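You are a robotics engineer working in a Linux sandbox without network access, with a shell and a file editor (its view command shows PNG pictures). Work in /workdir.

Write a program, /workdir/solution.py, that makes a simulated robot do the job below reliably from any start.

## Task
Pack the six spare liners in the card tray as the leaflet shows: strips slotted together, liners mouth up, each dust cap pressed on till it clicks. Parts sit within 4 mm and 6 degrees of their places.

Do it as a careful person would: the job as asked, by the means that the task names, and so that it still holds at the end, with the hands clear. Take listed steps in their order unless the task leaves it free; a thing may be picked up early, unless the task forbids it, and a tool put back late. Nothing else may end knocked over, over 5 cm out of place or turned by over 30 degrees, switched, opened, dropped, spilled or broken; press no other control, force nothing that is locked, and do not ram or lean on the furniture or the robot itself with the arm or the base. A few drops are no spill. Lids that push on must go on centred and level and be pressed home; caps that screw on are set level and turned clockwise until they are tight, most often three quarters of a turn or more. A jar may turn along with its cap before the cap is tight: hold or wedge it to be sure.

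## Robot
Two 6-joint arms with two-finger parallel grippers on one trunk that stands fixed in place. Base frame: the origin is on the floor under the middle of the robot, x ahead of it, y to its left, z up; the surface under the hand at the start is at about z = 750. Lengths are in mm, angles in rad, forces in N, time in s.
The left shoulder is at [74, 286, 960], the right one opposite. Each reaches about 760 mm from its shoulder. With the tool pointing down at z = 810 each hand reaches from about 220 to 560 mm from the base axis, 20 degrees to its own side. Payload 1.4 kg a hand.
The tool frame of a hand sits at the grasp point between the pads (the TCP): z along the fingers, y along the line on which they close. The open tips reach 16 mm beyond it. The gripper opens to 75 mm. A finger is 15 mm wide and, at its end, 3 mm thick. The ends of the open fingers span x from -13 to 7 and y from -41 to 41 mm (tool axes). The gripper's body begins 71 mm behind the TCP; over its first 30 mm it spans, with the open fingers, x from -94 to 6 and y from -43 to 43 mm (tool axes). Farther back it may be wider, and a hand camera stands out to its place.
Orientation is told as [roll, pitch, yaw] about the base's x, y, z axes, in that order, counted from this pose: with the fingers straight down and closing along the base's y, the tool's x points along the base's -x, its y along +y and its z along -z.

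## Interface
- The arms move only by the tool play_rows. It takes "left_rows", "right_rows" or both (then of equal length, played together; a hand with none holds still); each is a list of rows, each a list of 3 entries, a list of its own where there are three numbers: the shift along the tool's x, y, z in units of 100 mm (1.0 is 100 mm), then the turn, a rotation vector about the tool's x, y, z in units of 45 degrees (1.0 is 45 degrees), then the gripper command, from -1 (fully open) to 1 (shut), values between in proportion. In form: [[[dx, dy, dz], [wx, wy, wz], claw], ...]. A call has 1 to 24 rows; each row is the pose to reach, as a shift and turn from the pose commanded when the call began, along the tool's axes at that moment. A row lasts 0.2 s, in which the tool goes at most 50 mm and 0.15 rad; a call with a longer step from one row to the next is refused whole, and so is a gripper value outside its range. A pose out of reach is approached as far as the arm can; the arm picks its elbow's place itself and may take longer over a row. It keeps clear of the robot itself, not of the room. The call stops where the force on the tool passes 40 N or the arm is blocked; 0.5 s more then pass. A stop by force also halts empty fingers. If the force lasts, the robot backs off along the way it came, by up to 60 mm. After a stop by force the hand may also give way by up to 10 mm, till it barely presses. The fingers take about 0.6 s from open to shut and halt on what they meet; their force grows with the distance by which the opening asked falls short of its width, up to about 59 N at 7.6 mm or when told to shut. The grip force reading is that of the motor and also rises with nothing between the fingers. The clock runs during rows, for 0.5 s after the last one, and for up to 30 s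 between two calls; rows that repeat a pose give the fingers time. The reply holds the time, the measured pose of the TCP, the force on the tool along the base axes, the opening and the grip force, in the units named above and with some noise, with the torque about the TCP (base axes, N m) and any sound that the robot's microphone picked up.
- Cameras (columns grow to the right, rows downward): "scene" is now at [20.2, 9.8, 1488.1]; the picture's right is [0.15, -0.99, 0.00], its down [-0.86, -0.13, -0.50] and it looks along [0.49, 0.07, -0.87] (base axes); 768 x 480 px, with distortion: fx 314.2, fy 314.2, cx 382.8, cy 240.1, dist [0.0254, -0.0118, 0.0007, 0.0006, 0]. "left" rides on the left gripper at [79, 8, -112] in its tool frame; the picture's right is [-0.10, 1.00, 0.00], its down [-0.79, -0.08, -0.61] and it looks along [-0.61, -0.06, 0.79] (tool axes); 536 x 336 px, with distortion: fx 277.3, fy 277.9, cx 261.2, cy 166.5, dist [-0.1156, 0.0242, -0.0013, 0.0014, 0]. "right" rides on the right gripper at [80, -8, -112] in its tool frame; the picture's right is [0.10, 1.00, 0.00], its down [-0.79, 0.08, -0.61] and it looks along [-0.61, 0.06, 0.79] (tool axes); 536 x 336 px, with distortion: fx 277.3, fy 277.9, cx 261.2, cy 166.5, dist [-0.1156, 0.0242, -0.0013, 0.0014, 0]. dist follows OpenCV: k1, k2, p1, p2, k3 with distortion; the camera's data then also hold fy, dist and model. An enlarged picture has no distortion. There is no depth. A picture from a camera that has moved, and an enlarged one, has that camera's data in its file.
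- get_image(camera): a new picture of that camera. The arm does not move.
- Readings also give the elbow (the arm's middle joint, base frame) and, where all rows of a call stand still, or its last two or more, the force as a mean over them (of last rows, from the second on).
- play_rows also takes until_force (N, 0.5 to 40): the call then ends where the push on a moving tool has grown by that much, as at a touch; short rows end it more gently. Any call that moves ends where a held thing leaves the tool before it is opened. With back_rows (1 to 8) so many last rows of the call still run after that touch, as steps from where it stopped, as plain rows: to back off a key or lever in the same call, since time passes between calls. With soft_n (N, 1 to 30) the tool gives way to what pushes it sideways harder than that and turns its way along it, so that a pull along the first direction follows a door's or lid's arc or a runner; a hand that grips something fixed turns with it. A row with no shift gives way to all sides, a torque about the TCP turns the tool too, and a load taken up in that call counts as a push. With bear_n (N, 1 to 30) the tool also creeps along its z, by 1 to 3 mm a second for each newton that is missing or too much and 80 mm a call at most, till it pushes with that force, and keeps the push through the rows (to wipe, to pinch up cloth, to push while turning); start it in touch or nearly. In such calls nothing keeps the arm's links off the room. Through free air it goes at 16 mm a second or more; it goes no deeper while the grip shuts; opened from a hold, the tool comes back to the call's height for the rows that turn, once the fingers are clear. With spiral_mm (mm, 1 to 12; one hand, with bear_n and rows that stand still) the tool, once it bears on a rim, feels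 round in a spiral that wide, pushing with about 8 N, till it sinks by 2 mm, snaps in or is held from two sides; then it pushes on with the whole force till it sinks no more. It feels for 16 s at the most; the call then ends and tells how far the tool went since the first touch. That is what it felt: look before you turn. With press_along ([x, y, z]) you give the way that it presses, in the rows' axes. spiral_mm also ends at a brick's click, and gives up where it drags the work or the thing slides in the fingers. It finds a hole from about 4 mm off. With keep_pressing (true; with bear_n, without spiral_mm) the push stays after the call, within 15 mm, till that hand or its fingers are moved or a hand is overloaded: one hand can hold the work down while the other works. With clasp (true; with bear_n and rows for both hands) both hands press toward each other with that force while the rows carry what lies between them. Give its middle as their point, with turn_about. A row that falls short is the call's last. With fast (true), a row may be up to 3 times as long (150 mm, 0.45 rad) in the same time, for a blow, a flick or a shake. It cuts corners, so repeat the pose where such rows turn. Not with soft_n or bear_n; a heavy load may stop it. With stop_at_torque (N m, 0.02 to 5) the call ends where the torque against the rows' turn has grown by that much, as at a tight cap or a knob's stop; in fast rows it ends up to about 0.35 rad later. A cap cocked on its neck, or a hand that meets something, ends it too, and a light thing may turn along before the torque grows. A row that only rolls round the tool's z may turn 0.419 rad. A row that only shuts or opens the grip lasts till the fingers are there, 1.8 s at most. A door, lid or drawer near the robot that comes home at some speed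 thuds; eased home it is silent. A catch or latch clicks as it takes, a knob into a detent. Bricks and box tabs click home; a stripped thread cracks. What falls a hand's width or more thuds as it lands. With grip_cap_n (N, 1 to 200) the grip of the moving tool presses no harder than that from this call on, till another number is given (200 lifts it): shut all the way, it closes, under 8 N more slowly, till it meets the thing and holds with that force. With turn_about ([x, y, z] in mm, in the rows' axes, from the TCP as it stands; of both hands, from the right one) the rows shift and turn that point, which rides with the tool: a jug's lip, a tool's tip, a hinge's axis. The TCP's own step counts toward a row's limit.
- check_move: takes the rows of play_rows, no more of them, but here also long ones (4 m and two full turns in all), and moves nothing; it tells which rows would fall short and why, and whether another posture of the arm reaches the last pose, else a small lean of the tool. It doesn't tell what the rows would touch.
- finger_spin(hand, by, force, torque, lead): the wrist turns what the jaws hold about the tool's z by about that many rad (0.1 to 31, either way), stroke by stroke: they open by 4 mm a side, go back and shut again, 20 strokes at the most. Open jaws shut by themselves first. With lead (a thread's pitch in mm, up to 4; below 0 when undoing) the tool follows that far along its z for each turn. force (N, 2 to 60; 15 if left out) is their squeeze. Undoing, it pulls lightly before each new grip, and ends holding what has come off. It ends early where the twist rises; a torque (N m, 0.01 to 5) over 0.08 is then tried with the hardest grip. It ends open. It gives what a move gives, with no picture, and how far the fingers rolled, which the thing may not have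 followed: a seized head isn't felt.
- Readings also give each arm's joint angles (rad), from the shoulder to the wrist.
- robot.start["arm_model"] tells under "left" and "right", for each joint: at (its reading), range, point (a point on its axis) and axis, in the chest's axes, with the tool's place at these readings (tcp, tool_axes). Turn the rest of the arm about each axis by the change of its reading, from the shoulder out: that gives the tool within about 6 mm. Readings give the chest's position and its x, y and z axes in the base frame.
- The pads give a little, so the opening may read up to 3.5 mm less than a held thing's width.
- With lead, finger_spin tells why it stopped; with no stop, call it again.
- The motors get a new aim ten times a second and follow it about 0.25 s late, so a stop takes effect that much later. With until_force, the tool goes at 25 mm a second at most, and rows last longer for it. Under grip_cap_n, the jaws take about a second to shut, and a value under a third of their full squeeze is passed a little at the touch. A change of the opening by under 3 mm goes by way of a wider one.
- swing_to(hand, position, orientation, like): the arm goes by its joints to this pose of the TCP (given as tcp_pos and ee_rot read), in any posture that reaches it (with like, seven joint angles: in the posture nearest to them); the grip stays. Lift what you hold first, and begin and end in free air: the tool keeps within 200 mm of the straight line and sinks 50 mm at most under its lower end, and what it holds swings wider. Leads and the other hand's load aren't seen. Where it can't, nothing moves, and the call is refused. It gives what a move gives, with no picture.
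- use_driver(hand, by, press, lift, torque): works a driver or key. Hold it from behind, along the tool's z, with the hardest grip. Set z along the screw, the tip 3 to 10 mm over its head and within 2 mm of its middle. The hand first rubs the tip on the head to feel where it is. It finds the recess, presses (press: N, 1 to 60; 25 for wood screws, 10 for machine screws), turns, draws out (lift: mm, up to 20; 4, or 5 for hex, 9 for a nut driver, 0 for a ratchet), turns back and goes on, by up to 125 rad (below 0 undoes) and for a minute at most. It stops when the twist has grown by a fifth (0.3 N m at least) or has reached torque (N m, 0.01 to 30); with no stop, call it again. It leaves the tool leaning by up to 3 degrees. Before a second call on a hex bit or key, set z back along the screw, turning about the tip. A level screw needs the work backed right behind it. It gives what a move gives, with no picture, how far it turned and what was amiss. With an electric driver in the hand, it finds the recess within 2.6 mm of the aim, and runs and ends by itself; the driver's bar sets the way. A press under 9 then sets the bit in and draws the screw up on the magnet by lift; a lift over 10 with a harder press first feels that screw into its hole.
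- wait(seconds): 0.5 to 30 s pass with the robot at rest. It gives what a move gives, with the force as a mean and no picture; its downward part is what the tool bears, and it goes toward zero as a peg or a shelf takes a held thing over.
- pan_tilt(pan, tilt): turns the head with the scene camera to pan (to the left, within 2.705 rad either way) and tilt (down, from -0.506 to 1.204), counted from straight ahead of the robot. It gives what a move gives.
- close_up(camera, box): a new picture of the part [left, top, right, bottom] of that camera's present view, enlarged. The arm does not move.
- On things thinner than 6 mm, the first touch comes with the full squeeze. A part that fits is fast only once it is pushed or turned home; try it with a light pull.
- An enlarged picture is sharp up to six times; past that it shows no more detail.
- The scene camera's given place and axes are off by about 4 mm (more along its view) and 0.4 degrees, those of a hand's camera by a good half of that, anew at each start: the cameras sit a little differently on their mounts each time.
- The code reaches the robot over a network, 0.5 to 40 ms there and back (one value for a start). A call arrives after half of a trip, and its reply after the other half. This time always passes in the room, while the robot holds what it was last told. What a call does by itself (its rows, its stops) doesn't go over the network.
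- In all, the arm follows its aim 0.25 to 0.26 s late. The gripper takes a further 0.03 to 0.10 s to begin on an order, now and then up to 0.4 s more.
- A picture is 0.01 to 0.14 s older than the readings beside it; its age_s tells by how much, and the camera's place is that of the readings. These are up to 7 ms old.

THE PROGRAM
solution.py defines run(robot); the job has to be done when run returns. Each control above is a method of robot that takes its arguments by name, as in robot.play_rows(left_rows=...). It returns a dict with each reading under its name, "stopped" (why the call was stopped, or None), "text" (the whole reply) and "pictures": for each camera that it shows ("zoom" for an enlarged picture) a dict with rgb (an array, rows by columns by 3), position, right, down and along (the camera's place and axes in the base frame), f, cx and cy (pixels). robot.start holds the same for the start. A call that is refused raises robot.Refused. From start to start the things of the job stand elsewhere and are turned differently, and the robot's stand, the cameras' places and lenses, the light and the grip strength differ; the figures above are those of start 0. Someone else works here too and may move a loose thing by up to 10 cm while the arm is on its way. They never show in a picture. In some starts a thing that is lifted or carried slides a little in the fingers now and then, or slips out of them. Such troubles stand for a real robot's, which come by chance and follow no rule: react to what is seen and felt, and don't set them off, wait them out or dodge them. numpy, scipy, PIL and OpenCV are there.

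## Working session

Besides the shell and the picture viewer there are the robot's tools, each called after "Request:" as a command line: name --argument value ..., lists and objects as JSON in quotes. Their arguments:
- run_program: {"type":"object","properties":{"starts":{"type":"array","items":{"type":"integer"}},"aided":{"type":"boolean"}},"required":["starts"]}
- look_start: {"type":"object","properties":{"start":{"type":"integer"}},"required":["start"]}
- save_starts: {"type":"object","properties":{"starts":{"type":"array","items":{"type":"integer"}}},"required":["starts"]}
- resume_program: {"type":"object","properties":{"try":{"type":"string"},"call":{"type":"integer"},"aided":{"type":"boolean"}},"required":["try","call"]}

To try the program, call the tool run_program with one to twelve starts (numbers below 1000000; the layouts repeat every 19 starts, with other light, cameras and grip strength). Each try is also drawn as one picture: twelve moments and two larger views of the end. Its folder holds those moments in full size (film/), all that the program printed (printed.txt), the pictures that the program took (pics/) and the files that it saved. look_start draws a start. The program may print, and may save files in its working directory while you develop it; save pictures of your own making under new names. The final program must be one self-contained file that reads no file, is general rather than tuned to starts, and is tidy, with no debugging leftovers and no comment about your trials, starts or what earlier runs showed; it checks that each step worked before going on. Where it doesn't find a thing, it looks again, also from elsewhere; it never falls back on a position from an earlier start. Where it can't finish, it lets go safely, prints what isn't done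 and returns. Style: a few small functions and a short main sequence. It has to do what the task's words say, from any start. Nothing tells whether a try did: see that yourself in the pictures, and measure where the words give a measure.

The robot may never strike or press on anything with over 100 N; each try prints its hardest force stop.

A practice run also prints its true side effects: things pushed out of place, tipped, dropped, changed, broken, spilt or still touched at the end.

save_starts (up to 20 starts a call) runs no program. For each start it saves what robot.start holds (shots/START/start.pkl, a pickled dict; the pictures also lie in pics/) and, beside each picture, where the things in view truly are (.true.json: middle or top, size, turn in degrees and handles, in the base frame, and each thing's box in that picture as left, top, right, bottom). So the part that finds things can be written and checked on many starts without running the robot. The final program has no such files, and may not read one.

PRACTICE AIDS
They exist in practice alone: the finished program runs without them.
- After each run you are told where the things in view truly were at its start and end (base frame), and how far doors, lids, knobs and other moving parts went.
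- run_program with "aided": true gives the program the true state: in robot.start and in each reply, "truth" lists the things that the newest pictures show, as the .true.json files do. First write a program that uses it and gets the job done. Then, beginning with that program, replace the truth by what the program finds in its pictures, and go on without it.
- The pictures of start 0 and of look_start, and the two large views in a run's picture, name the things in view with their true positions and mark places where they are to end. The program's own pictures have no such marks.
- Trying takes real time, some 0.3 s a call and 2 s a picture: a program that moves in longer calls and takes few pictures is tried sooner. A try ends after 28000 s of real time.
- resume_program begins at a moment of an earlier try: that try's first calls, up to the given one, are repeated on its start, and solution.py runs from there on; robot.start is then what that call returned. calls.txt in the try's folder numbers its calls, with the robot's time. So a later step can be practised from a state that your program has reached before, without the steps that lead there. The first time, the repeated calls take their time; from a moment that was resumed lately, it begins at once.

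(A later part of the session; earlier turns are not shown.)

```bash
cd /workdir; for r in runs/055_*; do echo == $r; grep -E 'SETBACK|END|Error|thud|crash|pop' $r/log.txt | ./lg 170 | head -9; grep FINAL $r/log.txt | tail -2 | ./lg; done
```

```text
== runs/055_start69
SETBACK #74 t172 a pose is out of the right arm's reach @ fetch pick_up line_to reach
SETBACK #262 t516 the liner does not go down into its cell @ put_liner
SETBACK #302 t575 the liner does not go down into its cell @ put_liner
SETBACK #357 t684 row 10 steps farther than a row can; nothing moved @ put_liner travel follow drive play send call call _answer
SETBACK #360 t688 row 10 steps farther than a row can; nothing moved @ put_liner travel follow drive play send call call _answer
SETBACK #651 t1351 a cap does not click on @ put_cap
SETBACK #698 t1449 a cap does not click on @ put_cap
END 837 1752 236
FINAL [146] seen (-1.9 -0.2) (-1.8  1.5) ( 1.2 -0.4) ( 0.6  1.6) ( 1.2 -0.4) (-0.3  1.3) 0.91 0.83
FINAL       true (-1.9 -0.9) (-2.2  2.2) ( 1 -1.1) ( 1.4  2.4) ( 1.3 -0.6) (-0.3  1.5)
== runs/055_start73
END 608 1276.7 149
FINAL [090] seen (-1.6 -0.6) ( 0.5  1.5) (-2.6 -0.3) (-0.4  1.7) ( 0.5 -0.2) (-0  0.9) 0.99 0.81
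FINAL       true (-2.4 -0.6) ( 0.4  1.6) (-1.6 -0.5) (-0.4  2.5) ( 1.5 -1.3) (-0.4  2.4)
== runs/055_start77
SETBACK #161 t375 the long strip does not find its grooves @ put_strip find_grooves
SETBACK #652 t1363 a cap is not where it was @ fetch pick_up approach see
END 736 1532.7 175
FINAL [126] seen ( 0.2 -2.3) ( 0.2 -0.6) ( 0.9  0.8) ( 1.6  2) ( 1.9 -0.9) ( 1.1  2.7) 0.95 0.84
FINAL       true ( 0.1 -2.9) ( 0.4  0) ( 0.3  0.6) ( 1.5  2.7) ( 1.4 -1.1) ( 0.7  3.2)
== runs/055_start80
SETBACK #87 t223 a pose is out of the right arm's reach @ fetch pick_up approach line_to reach
SETBACK #107 t262 a pose is out of the right arm's reach @ fetch pick_up line_to reach
END 671 1375.8 154
FINAL [101] seen (-0  0.3) (-1.3  0.7) (-2.3  0.7) ( 0.4  0.5) (-1.7 -1.9) ( 0.5 -0.4) 0.98 0.81
FINAL       true ( 0.8  0.1) (-0.7  0.9) (-2.8  1.4) ( 0.7  0.5) (-1.6 -1.1) ( 0.7 -0.9)
== runs/055_start81
SETBACK #416 t899 a cap is not where it was @ fetch pick_up approach see
END 669 1450.5 199
FINAL [110] seen (-0 -2.3) (-0.4 -0.3) ( 0.3 -2.8) ( 2  0) ( 1.3  1.4) ( 3.1  0.6) 0.98 0.82
FINAL       true (-0.2 -2.1) (-0.1 -0.3) ( 0.7 -2.9) ( 1.8 -0.3) ( 1.1  0.5) ( 2.1  1.5)
== runs/055_start84
SETBACK #404 t837 a cap is not where it was @ fetch pick_up approach see
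END 584 1196.9 131
FINAL [094] seen ( 2 -2) ( 1.2  1.2) (-2.6  0.7) ( 0.3  0.9) (-1.6 -1.3) (-2.9  0.9) 0.98 0.83
FINAL       true ( 2.1 -2.7) ( 1.6  1.9) (-2.8 -0.2) (-0.4  1.6) (-1.7 -1.8) (-3.2  0.9)
== runs/055_start87
END 663 1436.6 176
FINAL [099] seen (-0.5  0.5) (-0.8  0.6) (-0.1  0.3) (-0.2  2.2) (-0.2 -0.4) (-1.1  1) 0.85 0.81
FINAL       true (-1.6 -0.4) (-2.4  1.4) ( 0.6 -0.5) ( 1.4  2.5) ( 0.6 -0.6) (-0.6  0.6)
== runs/055_start88
SETBACK #111 t243 there is no room to rest the short strip @ put_strip regrip_strip regrip rest_on_bench
SETBACK #112 t243 there is no room to rest the short strip @ put_strip regrip_strip regrip rest_on_bench
SETBACK #113 t243 there is no room to rest the short strip @ regrip_strip regrip rest_on_bench
SETBACK #114 t243 there is no room to rest the short strip @ put_strip regrip_strip regrip rest_on_bench
SETBACK #115 t243 there is no room to rest the short strip @ regrip_strip regrip rest_on_bench
SETBACK #116 t243 there is no room to rest the short strip @ put_strip regrip_strip regrip rest_on_bench
END 128 281.6 61
== runs/055_start90
SETBACK #385 t794 a cap is not where it was @ fetch pick_up approach see
END 600 1223 151
FINAL [095] seen (-1.2 -2) ( 3.5  1.1) (-1.5  2.1) (-0.7 -1) (-0.2  0.6) (-0.4  1.1) 0.92 0.81
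FINAL       true (-1.9 -1.7) ( 2.9  0.9) (-0.2  2.5) ( 0.1 -1.5) ( 0.9  0.8) ( 0.2  1.2)
== runs/055_start99
SETBACK #88 t215 a pose is out of the right arm's reach @ fetch pick_up line_to reach
SETBACK #222 t476 the short strip does not find its grooves @ put_strip find_grooves
SETBACK #292 t628 the short strip does not find its grooves @ put_strip find_grooves
SETBACK #627 t1280 a cap is not where it was @ fetch pick_up approach see
END 798 1625.3 156
FINAL [139] seen ( 3.1  0.8) (-0.5  0.2) (-3.3 -0.8) ( 1  2) ( 0.9 -0.2) (-3.3  0.9) 0.83 0.82
FINAL       true ( 2.4 -0.1) (-1.2  1) (-3.2 -1.6) ( 1.4  2.5) ( 1 -0.8) (-2.5  1.2)
```

```bash
cd /workdir && awk '/STATE/{n++} n>=1' runs/055_start88/log.txt | ./lg 130 | head -12; ls runs/055_start88/s; awk '/STATE/{n++} n>=3' runs/055_start69/log.txt | grep -v -E "^down \[.* -?[0-6](\.[0-9])?\] \[" | ./lg 110 | head -30
```

```text
STATE 102 221.4
PLAN #102 t221 right short strip 4.25 [516 -275 756] -> [485 55 753] pitch [19.8 20]
  [025_see] [2 -2 -0.3 -0.2 0 -0.1] 0.78 78 err[-6.2 -6.4 0] tilt 1/0
gripped 1.80 [0.4 0.8 2.3]
lifted 1.80 [0 0.6 -5.8] [-0.5 -0.2 -1.3]
SETBACK #111 t243 there is no room to rest the short strip @ put_strip regrip_strip regrip rest_on_bench
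  [026_headtray] [-0.3 -1.4 -0.2 0.1 0.2 -0.3] 0.94 338 err[-3.6 -3.6 -0.1] tilt 0/0
PLAN #112 t243 right short strip 3.50 [46 0 39] tilt160 -> [487 54 753] pitch [179.2 20]
SETBACK #112 t243 there is no room to rest the short strip @ put_strip regrip_strip regrip rest_on_bench
  [027_headtray] [0 -0.1 -0.2 0.1 0.2 0] 0.94 339 err[-3.5 -3.6 -0.2] tilt 0/0
SETBACK #113 t243 there is no room to rest the short strip @ regrip_strip regrip rest_on_bench
  [028_headtray] [0 0 -0.2 0.1 0.2 0] 0.94 339 err[-3.5 -3.6 -0.1] tilt 0/0
102.pkl
STATE 211 425.4
PLAN #211 t425 left liner 0.28 [656 126 750] -> [483 -30 753] pitch [45 45]
  [051_see] [3.2 -2.1 -4.1 0 0.3 0] 0.58 39 err[-1.7 3 -3.6] tilt 0/0
gripped 55.10 [-1.2 -0.9 0.3]
lifted 55.10 [4 -0.8 1.5] [0.9 -0.1 -2.5]
  [052_headtray] [2.2 -0.2 -0.2 0 -0.2 0.1] 0.95 201 err[-7 4.5 -0.2] tilt 0/0
  [053_held] [9.5 -5 2.5 -0.7 -3.7 0] 0.66 48 err[-1.4 -9.2 2.7] tilt 4/3
down [4.6 -6.2 17.3] [-0.9 -0.6 4.2]
  [054_headtray] [1.7 0.9 -0.2 -0.1 -0.2 -0.2] 0.95 200 err[-6.5 5.4 -0.2] tilt 0/0
  [055_held] [1.1 -2.6 1.6 0.1 0.8 0] 0.69 50 err[-0.1 -5.1 1.9] tilt 2/7
down [3.9 -5.3 18.8] [-0.6 -1.2 3.2]
  [056_headtray] [4.8 2 -0.2 -0.1 -0.2 -0.2] 0.97 195 err[-6.4 4.5 -0.2] tilt 0/0
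  [057_held] [-3.2 -0.9 1.2 0.6 2.4 0] 0.61 36 err[-1.1 -3.5 1.6] tilt 2/7
down [-0.4 -0.8 7.7] [0.1 0.4 0.6]
down [4.4 -7 20.6] [-1.4 -0.1 3.1]
  [058_headtray] [3.1 2.2 -0.1 0 -0.2 -0.2] 0.98 201 err[-6.8 5 -0.1] tilt 0/0
  [059_held] [5.9 -2.4 2.1 1.1 1.1 0] 0.70 51 err[2.9 -10 3.3] tilt 2/7
down [5.4 -8 18.9] [0.4 -2.1 3.8]
SETBACK #262 t516 the liner does not go down into its cell @ put_liner
  [060_headtray] [0 0 -0.1 -0.1 -0.2 0.1] 0.99 204 err[-6.8 5 -0.1] tilt 0/0
PLAN #264 t518 left liner 0.79 [58 0 62] tilt135 -> [481 -18 753] pitch [179.2 45]
  [061_headtray] [0 0.1 -0.2 -0.1 -0.2 0] 0.97 203 err[-6.9 5.1 -0.1] tilt 0/0
  [062_held] [3 -1.6 2 1.6 2.9 0] 0.73 54 err[1.6 -12 2.3] tilt 3/10
down [6 -9 16.9] [0.5 -1.6 3.1]
  [063_headtray] [0.1 0 -0.2 -0.1 -0.2 0.1] 0.99 206 err[-6.9 5.2 -0.2] tilt 0/0
  [064_held] [2 -1.2 2.3 2.2 4.6 0] 0.71 52 err[3.2 -10.7 3.3] tilt 5/10
down [1.4 -1.2 10.7] [-0.1 -0.7 1.4]
down [4.8 -7.6 10.7] [1 -2.2 1]
down [6 -10.3 23.5] [-0.3 -1 3.2]
  [065_headtray] [0.2 -0.5 -0.1 -0.2 -0.2 0.2] 1.00 177 err[-6.4 5.3 -0.1] tilt 0/0
```

```bash
cd /workdir && ls && wc -l src/*.py && cat src/f_plan.py
```

```text
__pycache__
bak
build.py
capstat.py
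dev.py
ed.py
exp_strip.py
final.py
fit0.py
harness.py
hd.py
kin.py
layouts.py
lg
maps.py
mont.py
pics
plan_test.py
prog.py
runs
shots
show.py
sm
solution.py
src
start0
stripstat.py
survey_test.py
t.py
v
vis.py
whole.py
   133 src/a_geometry.py
   215 src/b_things.py
   215 src/c_vision.py
   182 src/d_survey.py
   222 src/e_arm.py
   214 src/f_plan.py
   421 src/g_cell.py
   260 src/h_handling.py
   140 src/i_strips.py
   193 src/j_main.py
  2195 total


# ---------------------------------------------------------------- keeping clear

# The links as spheres: the joint that carries each, its place in that joint's frame, its radius.
LINK_SPHERES = [(1, (0, 0, 170), 42), (2, (0, 0, 0), 50), (2, (65, 0, 60), 40), (2, (125, 0, 60), 38),
                (2, (185, 0, 60), 38), (3, (0, 0, 0), 45), (3, (74, 0, 55), 42)]
FAR = 60.0
DECK_MARGIN = Thing("deck", shift(47, 0, BENCH + 10))      # where the robot refuses to take its hands


def room_around(centres, radii, things):
    """For each set of spheres, its least distance from the things, up to FAR."""
    room = np.full(centres.shape[:-1], FAR)
    for thing in things:
        near = np.ones(room.shape, bool)
        if thing.kind in PROFILES:
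            near = np.abs(centres - origin(thing.pose)).max(-1) < PROFILES[thing.kind][-1, 0] + 30 + radii + FAR
        room[near] = np.minimum(room[near], thing.distance(centres[near]) - np.broadcast_to(radii, room.shape)[near])
    return room.min(-1)


def arm_spheres(arm, joints, opening, held=None):
    frames = arm.frames(joints)
    hand = np.vstack([hand_spheres(opening)] + ([held.spheres()] if held else []))
    links = np.stack([carry(frames[joint], at) for joint, at, _ in LINK_SPHERES], -2)
    return np.concatenate([carry(frames[-1], hand[:, :3]), links], -2), np.r_[hand[:, 3], [r for _, _, r in LINK_SPHERES]]


def own_room(arm, centres, radii):
    """How far the hand keeps off the deck, the shoulder and the upper arm, and the wrist off the first joint's axis."""
    hand, links, radii = centres[:, :-len(LINK_SPHERES)], centres[:, -len(LINK_SPHERES):], radii[:-len(LINK_SPHERES)]
    gaps = [Thing("deck", shift(0, 0, BENCH)).distance(hand) - 38, length(hand - arm.base + 20 * Z) - 95, length(hand - links[:, :1]) - 75]
    return np.minimum((np.min(gaps, 0) - radii).min(-1), length(links[:, -2:, :2] - arm.base[:2]).min(-1) - 60)


def clearance(arm, joints, things, opening, held=None):
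    """The least room around the arm at each row of joint angles; far below zero where it can't get there."""
    valid = ~np.isnan(joints[..., 0])
    room = np.full(valid.shape, -99.0)
    if valid.any():
        centres, radii = arm_spheres(arm, joints[valid], opening, held)
        above_bench = centres[..., 2] - radii - BENCH
        above_bench[(radii < 10) & (above_bench > 0)] = FAR       # the fingers may come close
        own = own_room(arm, centres, radii)
        room[valid] = np.min([room_around(centres, radii, things), above_bench.min(-1), np.where(own > 0, FAR, own)], 0)
    return room


def plan_route(arm, goal, things):
    """Joint angles to pass on the way to the goal: the shortest of many routes that keeps well clear."""
    random = np.random.default_rng(0)
    ends = np.array([arm.joints, goal])
    end_room = clearance(arm, ends, things, arm.width, arm.held)
    end_places = origin(arm.frames(ends)[-1])
    for wanted, scatter in ((45, 0.0), (45, 0.2), (25, 0.3), (10, 0.5)):
        heights = random.uniform(0, 1, (60, 2, 1)) ** 2
        heights[0] = 0
        raised = ends + heights * [0, -0.7, 0, 0.2, 0, 0] + random.normal(0, scatter, (60, 2, 6))
        raised[..., 1] = np.maximum(raised[..., 1], min(-0.6, *ends[:, 1]))
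        corners = np.insert(np.tile(ends, (60, 1, 1)), [1, 1], np.clip(raised, JOINT_LOW + 0.03, JOINT_HIGH - 0.03), 1)
        routes = np.concatenate([np.linspace(corners[:, i], corners[:, i + 1], count, axis=1) for i, count in enumerate((10, 36, 10))], 1)
        places = origin(arm.frames(routes)[-1])
        for i in np.argsort(length(np.diff(places, axis=1)).sum(1)):
            away = length(places[i, :, None] - end_places)
            needed = np.minimum(wanted, np.minimum(np.maximum(end_room, 0) + 0.12 * away, end_room + 0.6 * away).min(1) - 1)
            high_enough = places[i, :, 2].min() > min(BENCH + 130, end_places[:, 2].min() - 3)
            if high_enough and (clearance(arm, routes[i], things, arm.width, arm.held) >= needed).all():
                return corners[i, 1:]
    raise Trouble(f"no clear route for the {arm.side} arm")


def viewpoints(arm, target, things, count):
    """Postures, as unlike one another as can be, from which the hand's camera faces a point."""
    azimuth, slant, roll, distance = grid(np.arange(-90, 91, 15) * DEG, np.arange(10, 56, 15) * DEG,
                                          np.arange(-75, 76, 25) * DEG, (290, 350))
    cameras = (shift(target) @ turn(Z, heading(target - arm.base) + azimuth) @ turn(Y, np.pi - slant)
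               @ shift(0, 0, -distance) @ turn(Z, np.pi / 2 + roll) @ turn(X, -12 * DEG))
    joints = arm.joints_for(cameras @ inverse(arm.mount), 0.12)
    joints = joints[(clearance(arm, joints, things, OPEN) > 45) & (origin(cameras @ inverse(arm.mount))[:, 2] > BENCH + 150)]
    if not len(joints):
        return []
    chosen = [joints[length(joints - joints.mean(0)).argmin()]]
    while len(chosen) < count:
        unlike = length((joints[:, None] - chosen) * [2, 2, 2, 1.5, 1, 0.5]).min(1)
        chosen.append(joints[unlike.argmax()])
    return chosen


# ---------------------------------------------------------------- choosing grips

# The opening to pick a thing with and to let go with, the width it reads when held, how far
# the hand stands back before and after, how high it lifts and from how high it comes down.
Handling = collections.namedtuple("Handling", "opening release width back lift drop")
HANDLING = {"long strip": Handling(30, 20, 3, 60, 40, 95), "short strip": Handling(30, 20, 3, 60, 40, 95),
            "liner": Handling(75, 63, 55.5, 90, 44, 88), "cap": Handling(66, 50, 38.5, 50, 28, 40),
            "tray": Handling(34, 26, 7, 55, 0, 0)}
SPINS = np.arange(-180, 180, 15) * DEG
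# Degrees of roll and of yaw between the fingers and a strip in its holder, and their cost.
STRIP_SLANTS = np.array([(0, 0, 0), (3, 0, 0.6), (5, 0, 1), (5, 2, 2), (5, 4, 4), (5, 6, 6),
                         (6, 8, 9), (7, 10, 13), (9, 11, 18), (12, 12, 25), (15, 13, 33), (19, 14, 42)])

# Ways to hold a thing: the tool's pose in its frame on closing and once it hangs free, and the cost of each.
Grips = collections.namedtuple("Grips", "closing holding cost")
Carry = collections.namedtuple("Carry", "cost arm thing closing holding place", defaults=(None,) * 5)
NO_CARRY = Carry(np.inf)


def strip_grips(strip, slants=STRIP_SLANTS):
    """A far strip is met at a slant. It can lean a little in its rails, and the rest is up to the soft wrist."""
    spots = (0, -CELL, CELL) if strip.kind == "long strip" else (-30, 30)
    slants = np.unique(np.vstack([slants * [a, b, 1] for a in (-1, 1) for b in (-1, 1)]) + 0.0, axis=0)
    along, flip, pitch, slant = grid(spots, (0, np.pi), np.arange(-60, 31, 5) * DEG, range(len(slants)))
    roll, yaw, cost = slants[slant].T
    lean, tool = np.clip(roll, -5, 5), shift(0, 0, 1.5) @ turn(Z, flip) @ turn(Y, pitch) @ DOWN
    closing = shift(along, 0, 9) @ turn(X, lean * DEG) @ shift(0, 0, 43) @ turn(X, (roll - lean) * DEG) @ turn(Z, yaw * DEG) @ tool
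    return Grips(closing, shift(along, 0, 52) @ tool, cost + 3 * (pitch + 20 * DEG) ** 2 + np.abs(along) / 40)


def round_grips(height, spin, pitch, depth, cost):
    """Grips across a round thing, which touch it depth mm beyond the tool's point."""
    tool = shift(0, 0, height) @ turn(Z, spin) @ turn(Y, pitch) @ DOWN @ shift(0, 0, -depth)
    return Grips(tool, tool, cost)


def liner_grips(liner):
    if tilt(liner.pose) < 10 * DEG:
        spin, pitch = grid(SPINS, np.arange(-55, 1, 5) * DEG)
        return round_grips(80, spin, pitch, 6, (pitch + 15 * DEG) ** 2)
    height, side, roll, pitch = grid((25, 45, 78), (0, np.pi), np.arange(-20, 21, 10) * DEG, np.arange(-145, 146, 5) * DEG)
    return round_grips(height, side + roll, pitch, 4, np.abs(roll) + 0.3 * np.abs(pitch) + 0.4 * (height < 40))


def cap_grips(cap):
    spin, pitch = grid(np.arange(-180, 180, 7.5) * DEG, np.r_[-50:-40:2.5, -40:6:5] * DEG)
    return round_grips(9, spin, pitch, 11, 3 * (pitch + 12 * DEG) ** 2)


def tray_grips(tray):
    walls = np.array([shift(x, 67.5, 53) for x in (-CELL, 0, CELL)] + [shift(100, y, 53) @ turn(Z, 90 * DEG) for y in (-32, 32)])
    side, wall, flip, pitch = grid((0, np.pi), range(len(walls)), (0, np.pi), np.arange(-50, 21, 10) * DEG)
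    tool = turn(Z, side) @ walls[wall] @ turn(Z, flip) @ turn(Y, pitch) @ DOWN
    return Grips(tool, tool, pitch ** 2)


GRIPS = {"long strip": strip_grips, "short strip": strip_grips, "liner": liner_grips, "cap": cap_grips, "tray": tray_grips}


def strain(arm, joints):
    """A cost that grows toward the joints' limits, infinite beyond them, and near postures that have led to setbacks."""
    spare = np.minimum(joints - JOINT_LOW, JOINT_HIGH - joints)
    shunned = sum(0.8 * np.exp(-(length(joints - posture) / 0.45) ** 2) for posture in arm.shunned)
    return np.nan_to_num((8 * np.maximum([0.3, 0.3, 0.55, 0.25, 0.25, 0.25] - spare, 0) ** 2).sum(-1) + shunned, nan=np.inf)


def crowding(arm, stages, others, opening, wanted):
    """A cost that grows as the arm lacks room at any of these stages of joint angles."""
    room = clearance(arm, stages, [*others, DECK_MARGIN], opening).min(0)
    return np.where(room > 0.3 * wanted, 4 * np.maximum(1 - room / wanted, 0) ** 2, np.inf)


def awkwardness(arm, stages, others, opening, wanted):
    """The cost of each way through these stages of tool poses, from the joints' strain and the lack of room."""
    joints = arm.joints_for(np.array(stages), 0.04)
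    cost = strain(arm, joints).max(0)
    able = cost < np.inf
    cost[able] += crowding(arm, joints[:, able], others, opening, wanted)
    return cost


def cheapest(carries):
    return min([NO_CARRY, *carries], key=lambda plan: plan.cost)


def usable_grips(arm, thing, others):
    """The grips with which the arm can pick the thing up, or the one by which it already holds it."""
    if thing is arm.held:
        return Grips(inverse(thing.pose)[None], inverse(thing.pose)[None], np.zeros(1))
    way, grips = HANDLING[thing.kind], GRIPS[thing.kind](thing)
    picks = thing.pose @ grips.closing
    stages = [picks, picks @ shift(0, 0, -way.back), shift(0, 0, way.lift) @ picks]
    cost = grips.cost + awkwardness(arm, stages, others, way.opening, 14)
    able = cost < np.inf
    cost[able] += crowding(arm, arm.joints_for(picks)[None, able], [thing], way.opening, 4)
    best = np.argsort(cost)[:min(200, (cost < np.inf).sum())]
    return Grips(grips.closing[best], grips.holding[best], cost[best])


def seating_costs(arm, place, grips, others):
    """The cost of lowering a strip to a place with each of these grips. They must be steep and let the camera see the tray."""
    tools, way = place @ grips, HANDLING["long strip"]
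    rim = carry(inverse(shift(0, 0, way.drop) @ grips @ arm.mount), RIM * Z)
    unfit = np.where((grips[..., 2, 2] < -np.cos(48 * DEG)) & (-rim[..., 1] < 0.87 * rim[..., 2]), 0, np.inf)
    return unfit + awkwardness(arm, [tools, tools @ shift(0, 0, -way.back), shift(0, 0, way.drop) @ tools], others, way.release, 9)


def plan_carry(arm, thing, others, places, place_costs=0.0):
    """The cheapest way for an arm to take a thing to one of the places."""
    way, grips = HANDLING[thing.kind], usable_grips(arm, thing, others)
    grip, place = grid(range(len(grips.cost)), range(len(places)))
    if not len(grip):
        return NO_CARRY
    tools = places[place] @ grips.holding[grip]
    joints = arm.joints_for(np.array([tools, tools @ shift(0, 0, -way.back), shift(0, 0, way.drop) @ tools]), 0.06)
    cost = grips.cost[grip] + (place_costs + np.zeros(len(places)))[place] + strain(arm, joints).max(0)
    order = np.argsort(cost)[:(cost < np.inf).sum()]
    best = NO_CARRY
    for batch in np.array_split(order, len(order) // 150 + 1):
        if not len(batch) or best.cost < cost[batch[0]] + 0.2:
            break
        total = cost[batch] + crowding(arm, joints[:, batch], others, way.release, 9)
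        i = batch[total.argmin()]
        best = cheapest([best, Carry(total.min(), arm, thing, grips.closing[grip[i]], grips.holding[grip[i]], places[place[i]])])
    return best
```

```bash
cd /workdir && cat src/i_strips.py src/j_main.py
```

```text
# ---------------------------------------------------------------- the strips

SUNK = 7.5       # a corner this far below the rim is in its groove


def show_strip(cell, arm, place):
    """Holds the strip above the tray with its face to the head, and inspects it. False if it can't."""
    yaw, rise = grid(np.arange(-80, 81, 10) * DEG, (95, 110, 130))
    poses = cell.tray.pose @ place @ shift(0, 0, rise) @ turn(Z, yaw)
    joints = arm.joints_for(poses @ inverse(arm.held.pose), 0.04)
    scores = np.where(clearance(arm, joints, cell.things(), arm.width, arm.held) > 12, -0.15 * np.abs(yaw) + np.minimum(rise, 110) / 100, -np.inf)
    for i in np.flatnonzero(scores > -np.inf):
        eye = carry(inverse(poses[i]), cell.head.eye)
        rays = unit(carry(poses[i], strip_outline(arm.held.kind, eye)[:, :3]) - cell.head.eye)
        centres, radii = arm_spheres(arm, joints[i], arm.width)
        free = (length(np.cross(rays[:, None], centres - cell.head.eye)) > radii + 7).all(1)
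        scores[i] += free.mean() + 2 * min(abs(unit(eye)[1]), 0.35)
    if scores.max() == -np.inf:
        return False
    cell.travel(arm, joints[scores.argmax()])
    return inspect_strip(cell, arm)


def inspect_strip(cell, arm):
    """Learns how the strip sits in the fingers by way of the tray, which both the head and the hand see. False if it can't."""
    tray_near, strip = cell.see_tray(arm), arm.load
    view = cell.head_look(np.vstack([strip.hull(15), cell.tray.hull(10)]))
    tray_far = widening_fit(view, cell.tray, spread(3, 3, 1, 0.3, 0.3, 1), cell.things(but=cell.tray) + [strip])
    expected = Thing(strip.kind, tray_far.pose @ inverse(tray_near) @ strip.pose)
    slides = transfer(spread(4, 0.7, 4, 0.5, 4, 0.4), shift(origin(inverse(arm.held.pose))))
    strip_far = widening_fit(view, expected, slides, cell.things())
    note("far strip", view, strip_far, expected, cell.things())
    seen = min(tray_far.support, strip_far.support) > 0.6 and strip_far.count > 25
    if seen:
        arm.held.pose = arm.held.pose @ nudge(as_step(inverse(expected.pose) @ strip_far.pose) * [1, 0, 1, 0, 1, 0])
    return seen


def strip_at(arm, ahead, near_height, far_height):
    """The tool's pose over the grooves, from the heights of the strip's near corner (at +x) and its far one."""
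    pitch = (far_height - near_height) / (STRIP_LENGTH[arm.held.kind] - 6)
    return shift(ahead, 0, (near_height + far_height) / 2) @ turn(Y, pitch) @ inverse(arm.held.pose)


def rub_end(cell, arm, seat, end, stroke, then):
    """Rubs one bottom corner over the rim and moves on to a stance, deeper if in doubt. Returns which corners have sunk."""
    corners = np.array([X, -X]) * (STRIP_LENGTH[arm.held.kind] / 2 - 3)
    arm.rub(*carry(arm.held.pose, corners[[end, 1 - end]]), arm.load.pose[:3, 1] * stroke, 4)
    rim = cell.see_tray(arm) @ seat @ shift(0, 0, RIM)
    for deeper in (0, 7):
        arm.line_to(rim @ strip_at(arm, *(then - deeper * np.array([0, 1, end]))), 2, touching=True)
        note("ends", end, *(carry(inverse(rim) @ arm.load.pose, corners) - corners).T)
        heights = carry(inverse(rim) @ arm.load.pose, corners)[:, 2]
        if not -SUNK < heights[end] < -3:
            break
    if end == 0 and heights[0] > -SUNK:       # a corner that rests on the rim tells how high the strip sits in the fingers
        arm.held.pose = arm.held.pose @ shift(0, 0, -np.clip(heights[0] + 1, -3, 4))
    return heights < -SUNK


def find_grooves(cell, arm, seat):
    """Gets first the near end into its groove and then, with that end drawn against the wall, the far one."""
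    for ahead, stroke in ((0, 7), (-2, -8), (1.5, 9), (-3.5, -10)):
        rim = cell.see_tray(arm) @ seat @ shift(0, 0, RIM)
        arm.line_to(rim @ strip_at(arm, ahead, 9, 19), 6, touching=True)
        arm.settle(rim @ strip_at(arm, ahead, 6, 16), 1.3)
        arm.line_to(rim @ strip_at(arm, ahead, 0, 10), 2, touching=True)
        sunk = rub_end(cell, arm, seat, 0, stroke, (3, -12, 0))
        for pull, way in ((3, -1), (6, 1)):
            if sunk[0] and not sunk[1]:
                if pull > 3:
                    arm.line_to(cell.see_tray(arm) @ seat @ shift(0, 0, RIM) @ strip_at(arm, pull, -12, 1), 2, touching=True)
                sunk = rub_end(cell, arm, seat, 1, way * stroke, (pull, -16, -12))
        if sunk.all():
            return
    raise Trouble(f"the {arm.held.kind} does not find its grooves")


def strip_height(arm, place):
    """How far the held strip is above a place, beneath the fingers."""
    return carry(inverse(place) @ arm.load.pose, origin(inverse(arm.held.pose)) * X)[2]


def slide_down(cell, arm, seat, pitch):
    """Lowers the strip along its grooves to the floor. False if it stalls on the way."""
    grip = inverse(arm.held.pose)
    pivot = shift(origin(grip) * X + 25 * Z)
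    for height in (22, 5, -6):
        place = cell.see_tray(arm) @ seat
        if strip_height(arm, place) > height + 8:
            arm.line_to(place @ shift(0, 0, height) @ pivot @ turn(Y, pitch) @ inverse(pivot) @ grip, 4, touching=True)
            note("down", height, strip_height(arm, place), pitch / DEG, arm.force)
        if strip_height(arm, place) > height + 13:
            return False
    arm.press(origin(arm.held.pose), 4)
    return True


def sink_strip(cell, arm, seat):
    """A strip jams in its grooves unless it is level. The hand then rocks it, and draws it out if the tray stays behind."""
    for pitches in ((0, -6), (6,), (-11,), (11,)):
        if any(slide_down(cell, arm, seat, pitch * DEG) for pitch in pitches):
            return
        jammed = arm.pose
        arm.line_to(shift(0, 0, 25) @ jammed, 4, touching=True)
        if cell.see_tray(arm)[2, 3] < BENCH + 8:
            raise Trouble(f"the {arm.held.kind} does not go down to the floor")
        arm.line_to(jammed, 4, touching=True)
    let_go(arm, OPEN / 2, 60)
    raise Trouble("a strip is stuck in the tray")


def regrip_strip(cell, arm, seat):
    """Stands the strip on the bench and grips it so as to suit its seat. Returns the seat, turned the better way."""
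    grips, now, seats = strip_grips(arm.held, STRIP_SLANTS[:1]), inverse(arm.held.pose), seat @ BOTH_WAYS
    costs = grips.cost + seating_costs(arm, cell.tray.pose @ seats[:, None], grips.holding, cell.things())
    costs[:, grips.holding[:, :3, 1] @ now[:3, 1] < 0] = np.inf
    way = costs.min(1).argmin()
    best = np.argsort(costs[way])[:3]
    regrip(cell, arm, np.eye(4), grips.holding[best], costs[way, best])
    return seats[way]


def holds_well(cell, arm, seat):
    grip = inverse(arm.held.pose)
    return carry(grip, 15 * Z)[2] < STRIP_HEIGHT - 15 and seating_costs(arm, cell.tray.pose @ seat, grip[None], cell.things()) < POOR_GRIP


def put_strip(cell, arm, seat):
    if arm.held.pose[0, 0] < 0:
        seat, arm.held.pose = seat @ BOTH_WAYS[1], arm.held.pose @ BOTH_WAYS[1]
    if not (show_strip(cell, arm, seat) and holds_well(cell, arm, seat)):
        seat = regrip_strip(cell, arm, seat)
        if not show_strip(cell, arm, seat):
            raise Trouble("the head does not see the strip over the tray")
    cell.travel(arm, arm.reach(cell.tray.pose @ seat @ shift(0, 0, 85) @ inverse(arm.held.pose)))
    find_grooves(cell, arm, seat)
    sink_strip(cell, arm, seat)


# ---------------------------------------------------------------- the job

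TOLERANCE, LINER_PLAY = 4.0, 3.5       # how far a part may be off its place, and how far a cell lets a liner go
PUT = {"long strip": put_strip, "short strip": put_strip, "liner": put_liner, "cap": put_cap}


def fetch(cell, things, choose):
    """Picks up one of the things, as chosen. A fallen liner is first studied, and may need a second grip."""
    plan = choose(things)
    if plan.arm and plan.thing is not plan.arm.held and tilt(plan.thing.pose) > 10 * DEG:
        cell.study(plan.arm, plan.thing)
        plan = choose([plan.thing])
    note("PLAN", plan)
    if plan.arm and plan.thing is not plan.arm.held:
        pick_up(cell, plan)
    if plan.arm and plan.place is None:
        regrip_liner(cell, plan.arm)
        plan = choose([plan.arm.held])
        note("PLAN", plan)
    if plan.place is None:
        raise Trouble(f"no arm can carry the next {things[0].kind}")
    return plan


def set_aside(cell, thing):
    place = cell.tray_home @ SEATS[thing.kind][0]
    later = filled_tray(cell) if thing.kind == "cap" else filled_tray(cell)[:1]
    plan = fetch(cell, [thing], lambda things: staged_carry(cell, things[0], place, later))
    set_down(cell, plan.arm, plan.place)


def clear_tray(cell):
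    """Stands up elsewhere any liner that leans on the tray."""
    for thing in cell.held:
        set_aside(cell, thing)
    for liner in cell.parts("liner"):
        if tilt(liner.pose) > 10 * DEG and cell.tray.distance(liner.hull(0)).min() < 15:
            set_aside(cell, liner)


def uncover_caps(cell):
    """Moves into the open any cap that the filled tray would hem in, and first what is in the way of that."""
    clear_tray(cell)
    for cap in cell.parts("cap"):
        enough = pick_cost(cell, cap, cell.fixed) + 1.5
        if cap not in cell.loose or pick_cost(cell, cap, cell.fixed + filled_tray(cell)) <= enough:
            continue
        drag_tray(cell, drag_away_from(cell, cap, enough))
        for neighbour in sorted(cell.loose, key=lambda thing: thing.distance(origin(cap.pose)))[1:3]:
            without = [thing for thing in cell.things(but=cap) if thing is not neighbour]
            if pick_cost(cell, cap, cell.things(but=cap)) > max(enough, pick_cost(cell, cap, without) + 1):
                set_aside(cell, neighbour)
        if pick_cost(cell, cap, cell.things(but=cap)) < enough + 1:
            set_aside(cell, cap)


def draw_tray_near(cell):
    drag_tray(cell, drag_for_strips(cell))


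def put_tray_back(cell):
    if tray_goal(cell) is not cell.tray.pose and not cell.held:
        drag_tray(cell, plan_drag(cell, tray_goal(cell)))


def free_a_cap(cell):
    """Where all caps that are left are hard to grip, sweeps one out into the open."""
    for _ in range(3):
        caps = [cap for cap in cell.parts("cap") if cap in cell.loose]
        easiest = min((pick_cost(cell, cap, cell.things(but=cap)) for cap in caps), default=0)
        plan = cheapest(plan_slide(cell, cap) for cap in caps) if easiest > 2.2 else NO_CARRY
        if plan.cost >= easiest + 1:
            return
        note("PLAN", plan)
        slide_cap(cell, plan)


def pack(cell, kind):
    """Fills the seats of one kind of part."""
    while cell.free_seats(kind):
        seat = cell.next_seat(kind)
        if not cell.parts(kind):
            cell.search(kind)
        if kind == "liner":
            put_tray_back(cell)
        if kind == "cap":
            free_a_cap(cell)
        tray = cell.tray.pose
        plan = fetch(cell, cell.parts(kind), lambda things: choose_carry(cell, things, tray @ seat))
        if length(origin(plan.place - tray @ seat)) > 1:
            set_down(cell, plan.arm, plan.place)
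            continue
        PUT[kind](cell, plan.arm, inverse(tray) @ plan.place)
        cell.packed.append(Thing(kind, seat))
        let_go(plan.arm, HANDLING[kind].release, HANDLING[kind].back)
        for arm in cell.arms:
            arm.shunned.clear()
        note("DONE", cell, kind)


def centre_liners(cell):
    """Only in a corner of its cell is a liner too far off its place, so those near one are moved."""
    for _ in range(5):
        offsets = cell.cap_offsets()
        at_worst = length(np.minimum(np.abs(offsets[:, :2]) + 0.7, LINER_PLAY))
        if at_worst.max() < TOLERANCE:
            return
        for i in np.flatnonzero(at_worst >= TOLERANCE):
            reseat_liner(cell, SEATS["cap"][i], offsets[i])
    raise Trouble("a liner stays off the middle of its cell")


def get_clear(cell, arm):
    """Lifts a hand away from whatever it touches."""
    if not still_holds(arm) and arm.opening < OPEN:
        arm.held = None
        arm.grip(min(arm.width + 12, OPEN))
    for _ in range(5):
        if clearance(arm, arm.joints, cell.things(), arm.width, arm.held) > 15:
            break
        ways = [Z, Z - unit(origin(arm.pose) - arm.base)] + [-arm.pose[:3, 2]]
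        poses = shift(30 * unit(np.array(ways if arm.held else ways[::-1]))) @ arm.pose
        for pose in poses[~np.isnan(arm.joints_for(poses)[:, 0])][:1]:
            arm.line_to(pose, 7, touching=True)


def recover(cell, afresh):
    """Gets the hands clear and looks anew. To begin afresh, a part in hand is set down or gripped anew."""
    for arm in cell.arms:
        arm.shunned.append(arm.joints)
        get_clear(cell, arm)
    for arm in cell.arms:
        if arm.held and not cell.track_tray():
            cell.travel(arm, arm.aside)
            cell.find_tray(cell.head_view(cell.overview()))
        if arm.held and afresh and arm.held.kind in PROFILES:
            set_aside(cell, arm.held)
        elif arm.held and afresh:
            regrip_strip(cell, arm, cell.next_seat(arm.held.kind))
    if not cell.held:
        cell.survey()


def persist(cell, step, *details):
    """Does a step, and takes it up again after each setback for as long as there is progress."""
    setbacks = collections.Counter()
    while True:
        try:
            if setbacks:
                recover(cell, setbacks[len(cell.packed)] in (2, 4))
            return step(cell, *details)
        except (Trouble, cell.robot.Refused) as setback:
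            note("SETBACK", setback)
            setbacks[len(cell.packed)] += 1
            if setbacks[len(cell.packed)] > 5:
                raise
            print(f"Setback: {setback}.")


def withdraw(cell, arm):
    """Rests whatever the hand still holds on the bench, and parks the arm."""
    get_clear(cell, arm)
    if arm.held and arm.held.kind in PROFILES:
        set_aside(cell, arm.held)
    elif arm.held:
        rest_on_bench(cell, arm, np.eye(4), inverse(arm.held.pose)[None], np.zeros(1))
        let_go(arm, OPEN, 60)
    cell.park(arm)


def run(robot):
    cell, verdict = Cell(robot), "The tray is packed."
    try:
        cell.first_survey()
        for arm in cell.arms:
            persist(cell, Cell.calibrate, arm)
        persist(cell, clear_tray)
        persist(cell, draw_tray_near)
        persist(cell, pack, "long strip")
        persist(cell, pack, "short strip")
        persist(cell, uncover_caps)
        persist(cell, pack, "liner")
        persist(cell, pack, "cap")
        persist(cell, centre_liners)
    except (Trouble, robot.Refused) as trouble:
        left_over = ", ".join(f"{len(cell.free_seats(kind))} x {kind}" for kind in SEATS if cell.free_seats(kind))
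        verdict = f"Giving up: {trouble}. Not done: {left_over or 'the check that each liner is in its place'}."
    for arm in cell.arms if cell.tray else []:
        with contextlib.suppress(Trouble, robot.Refused):
            withdraw(cell, arm)
    print(verdict)
```

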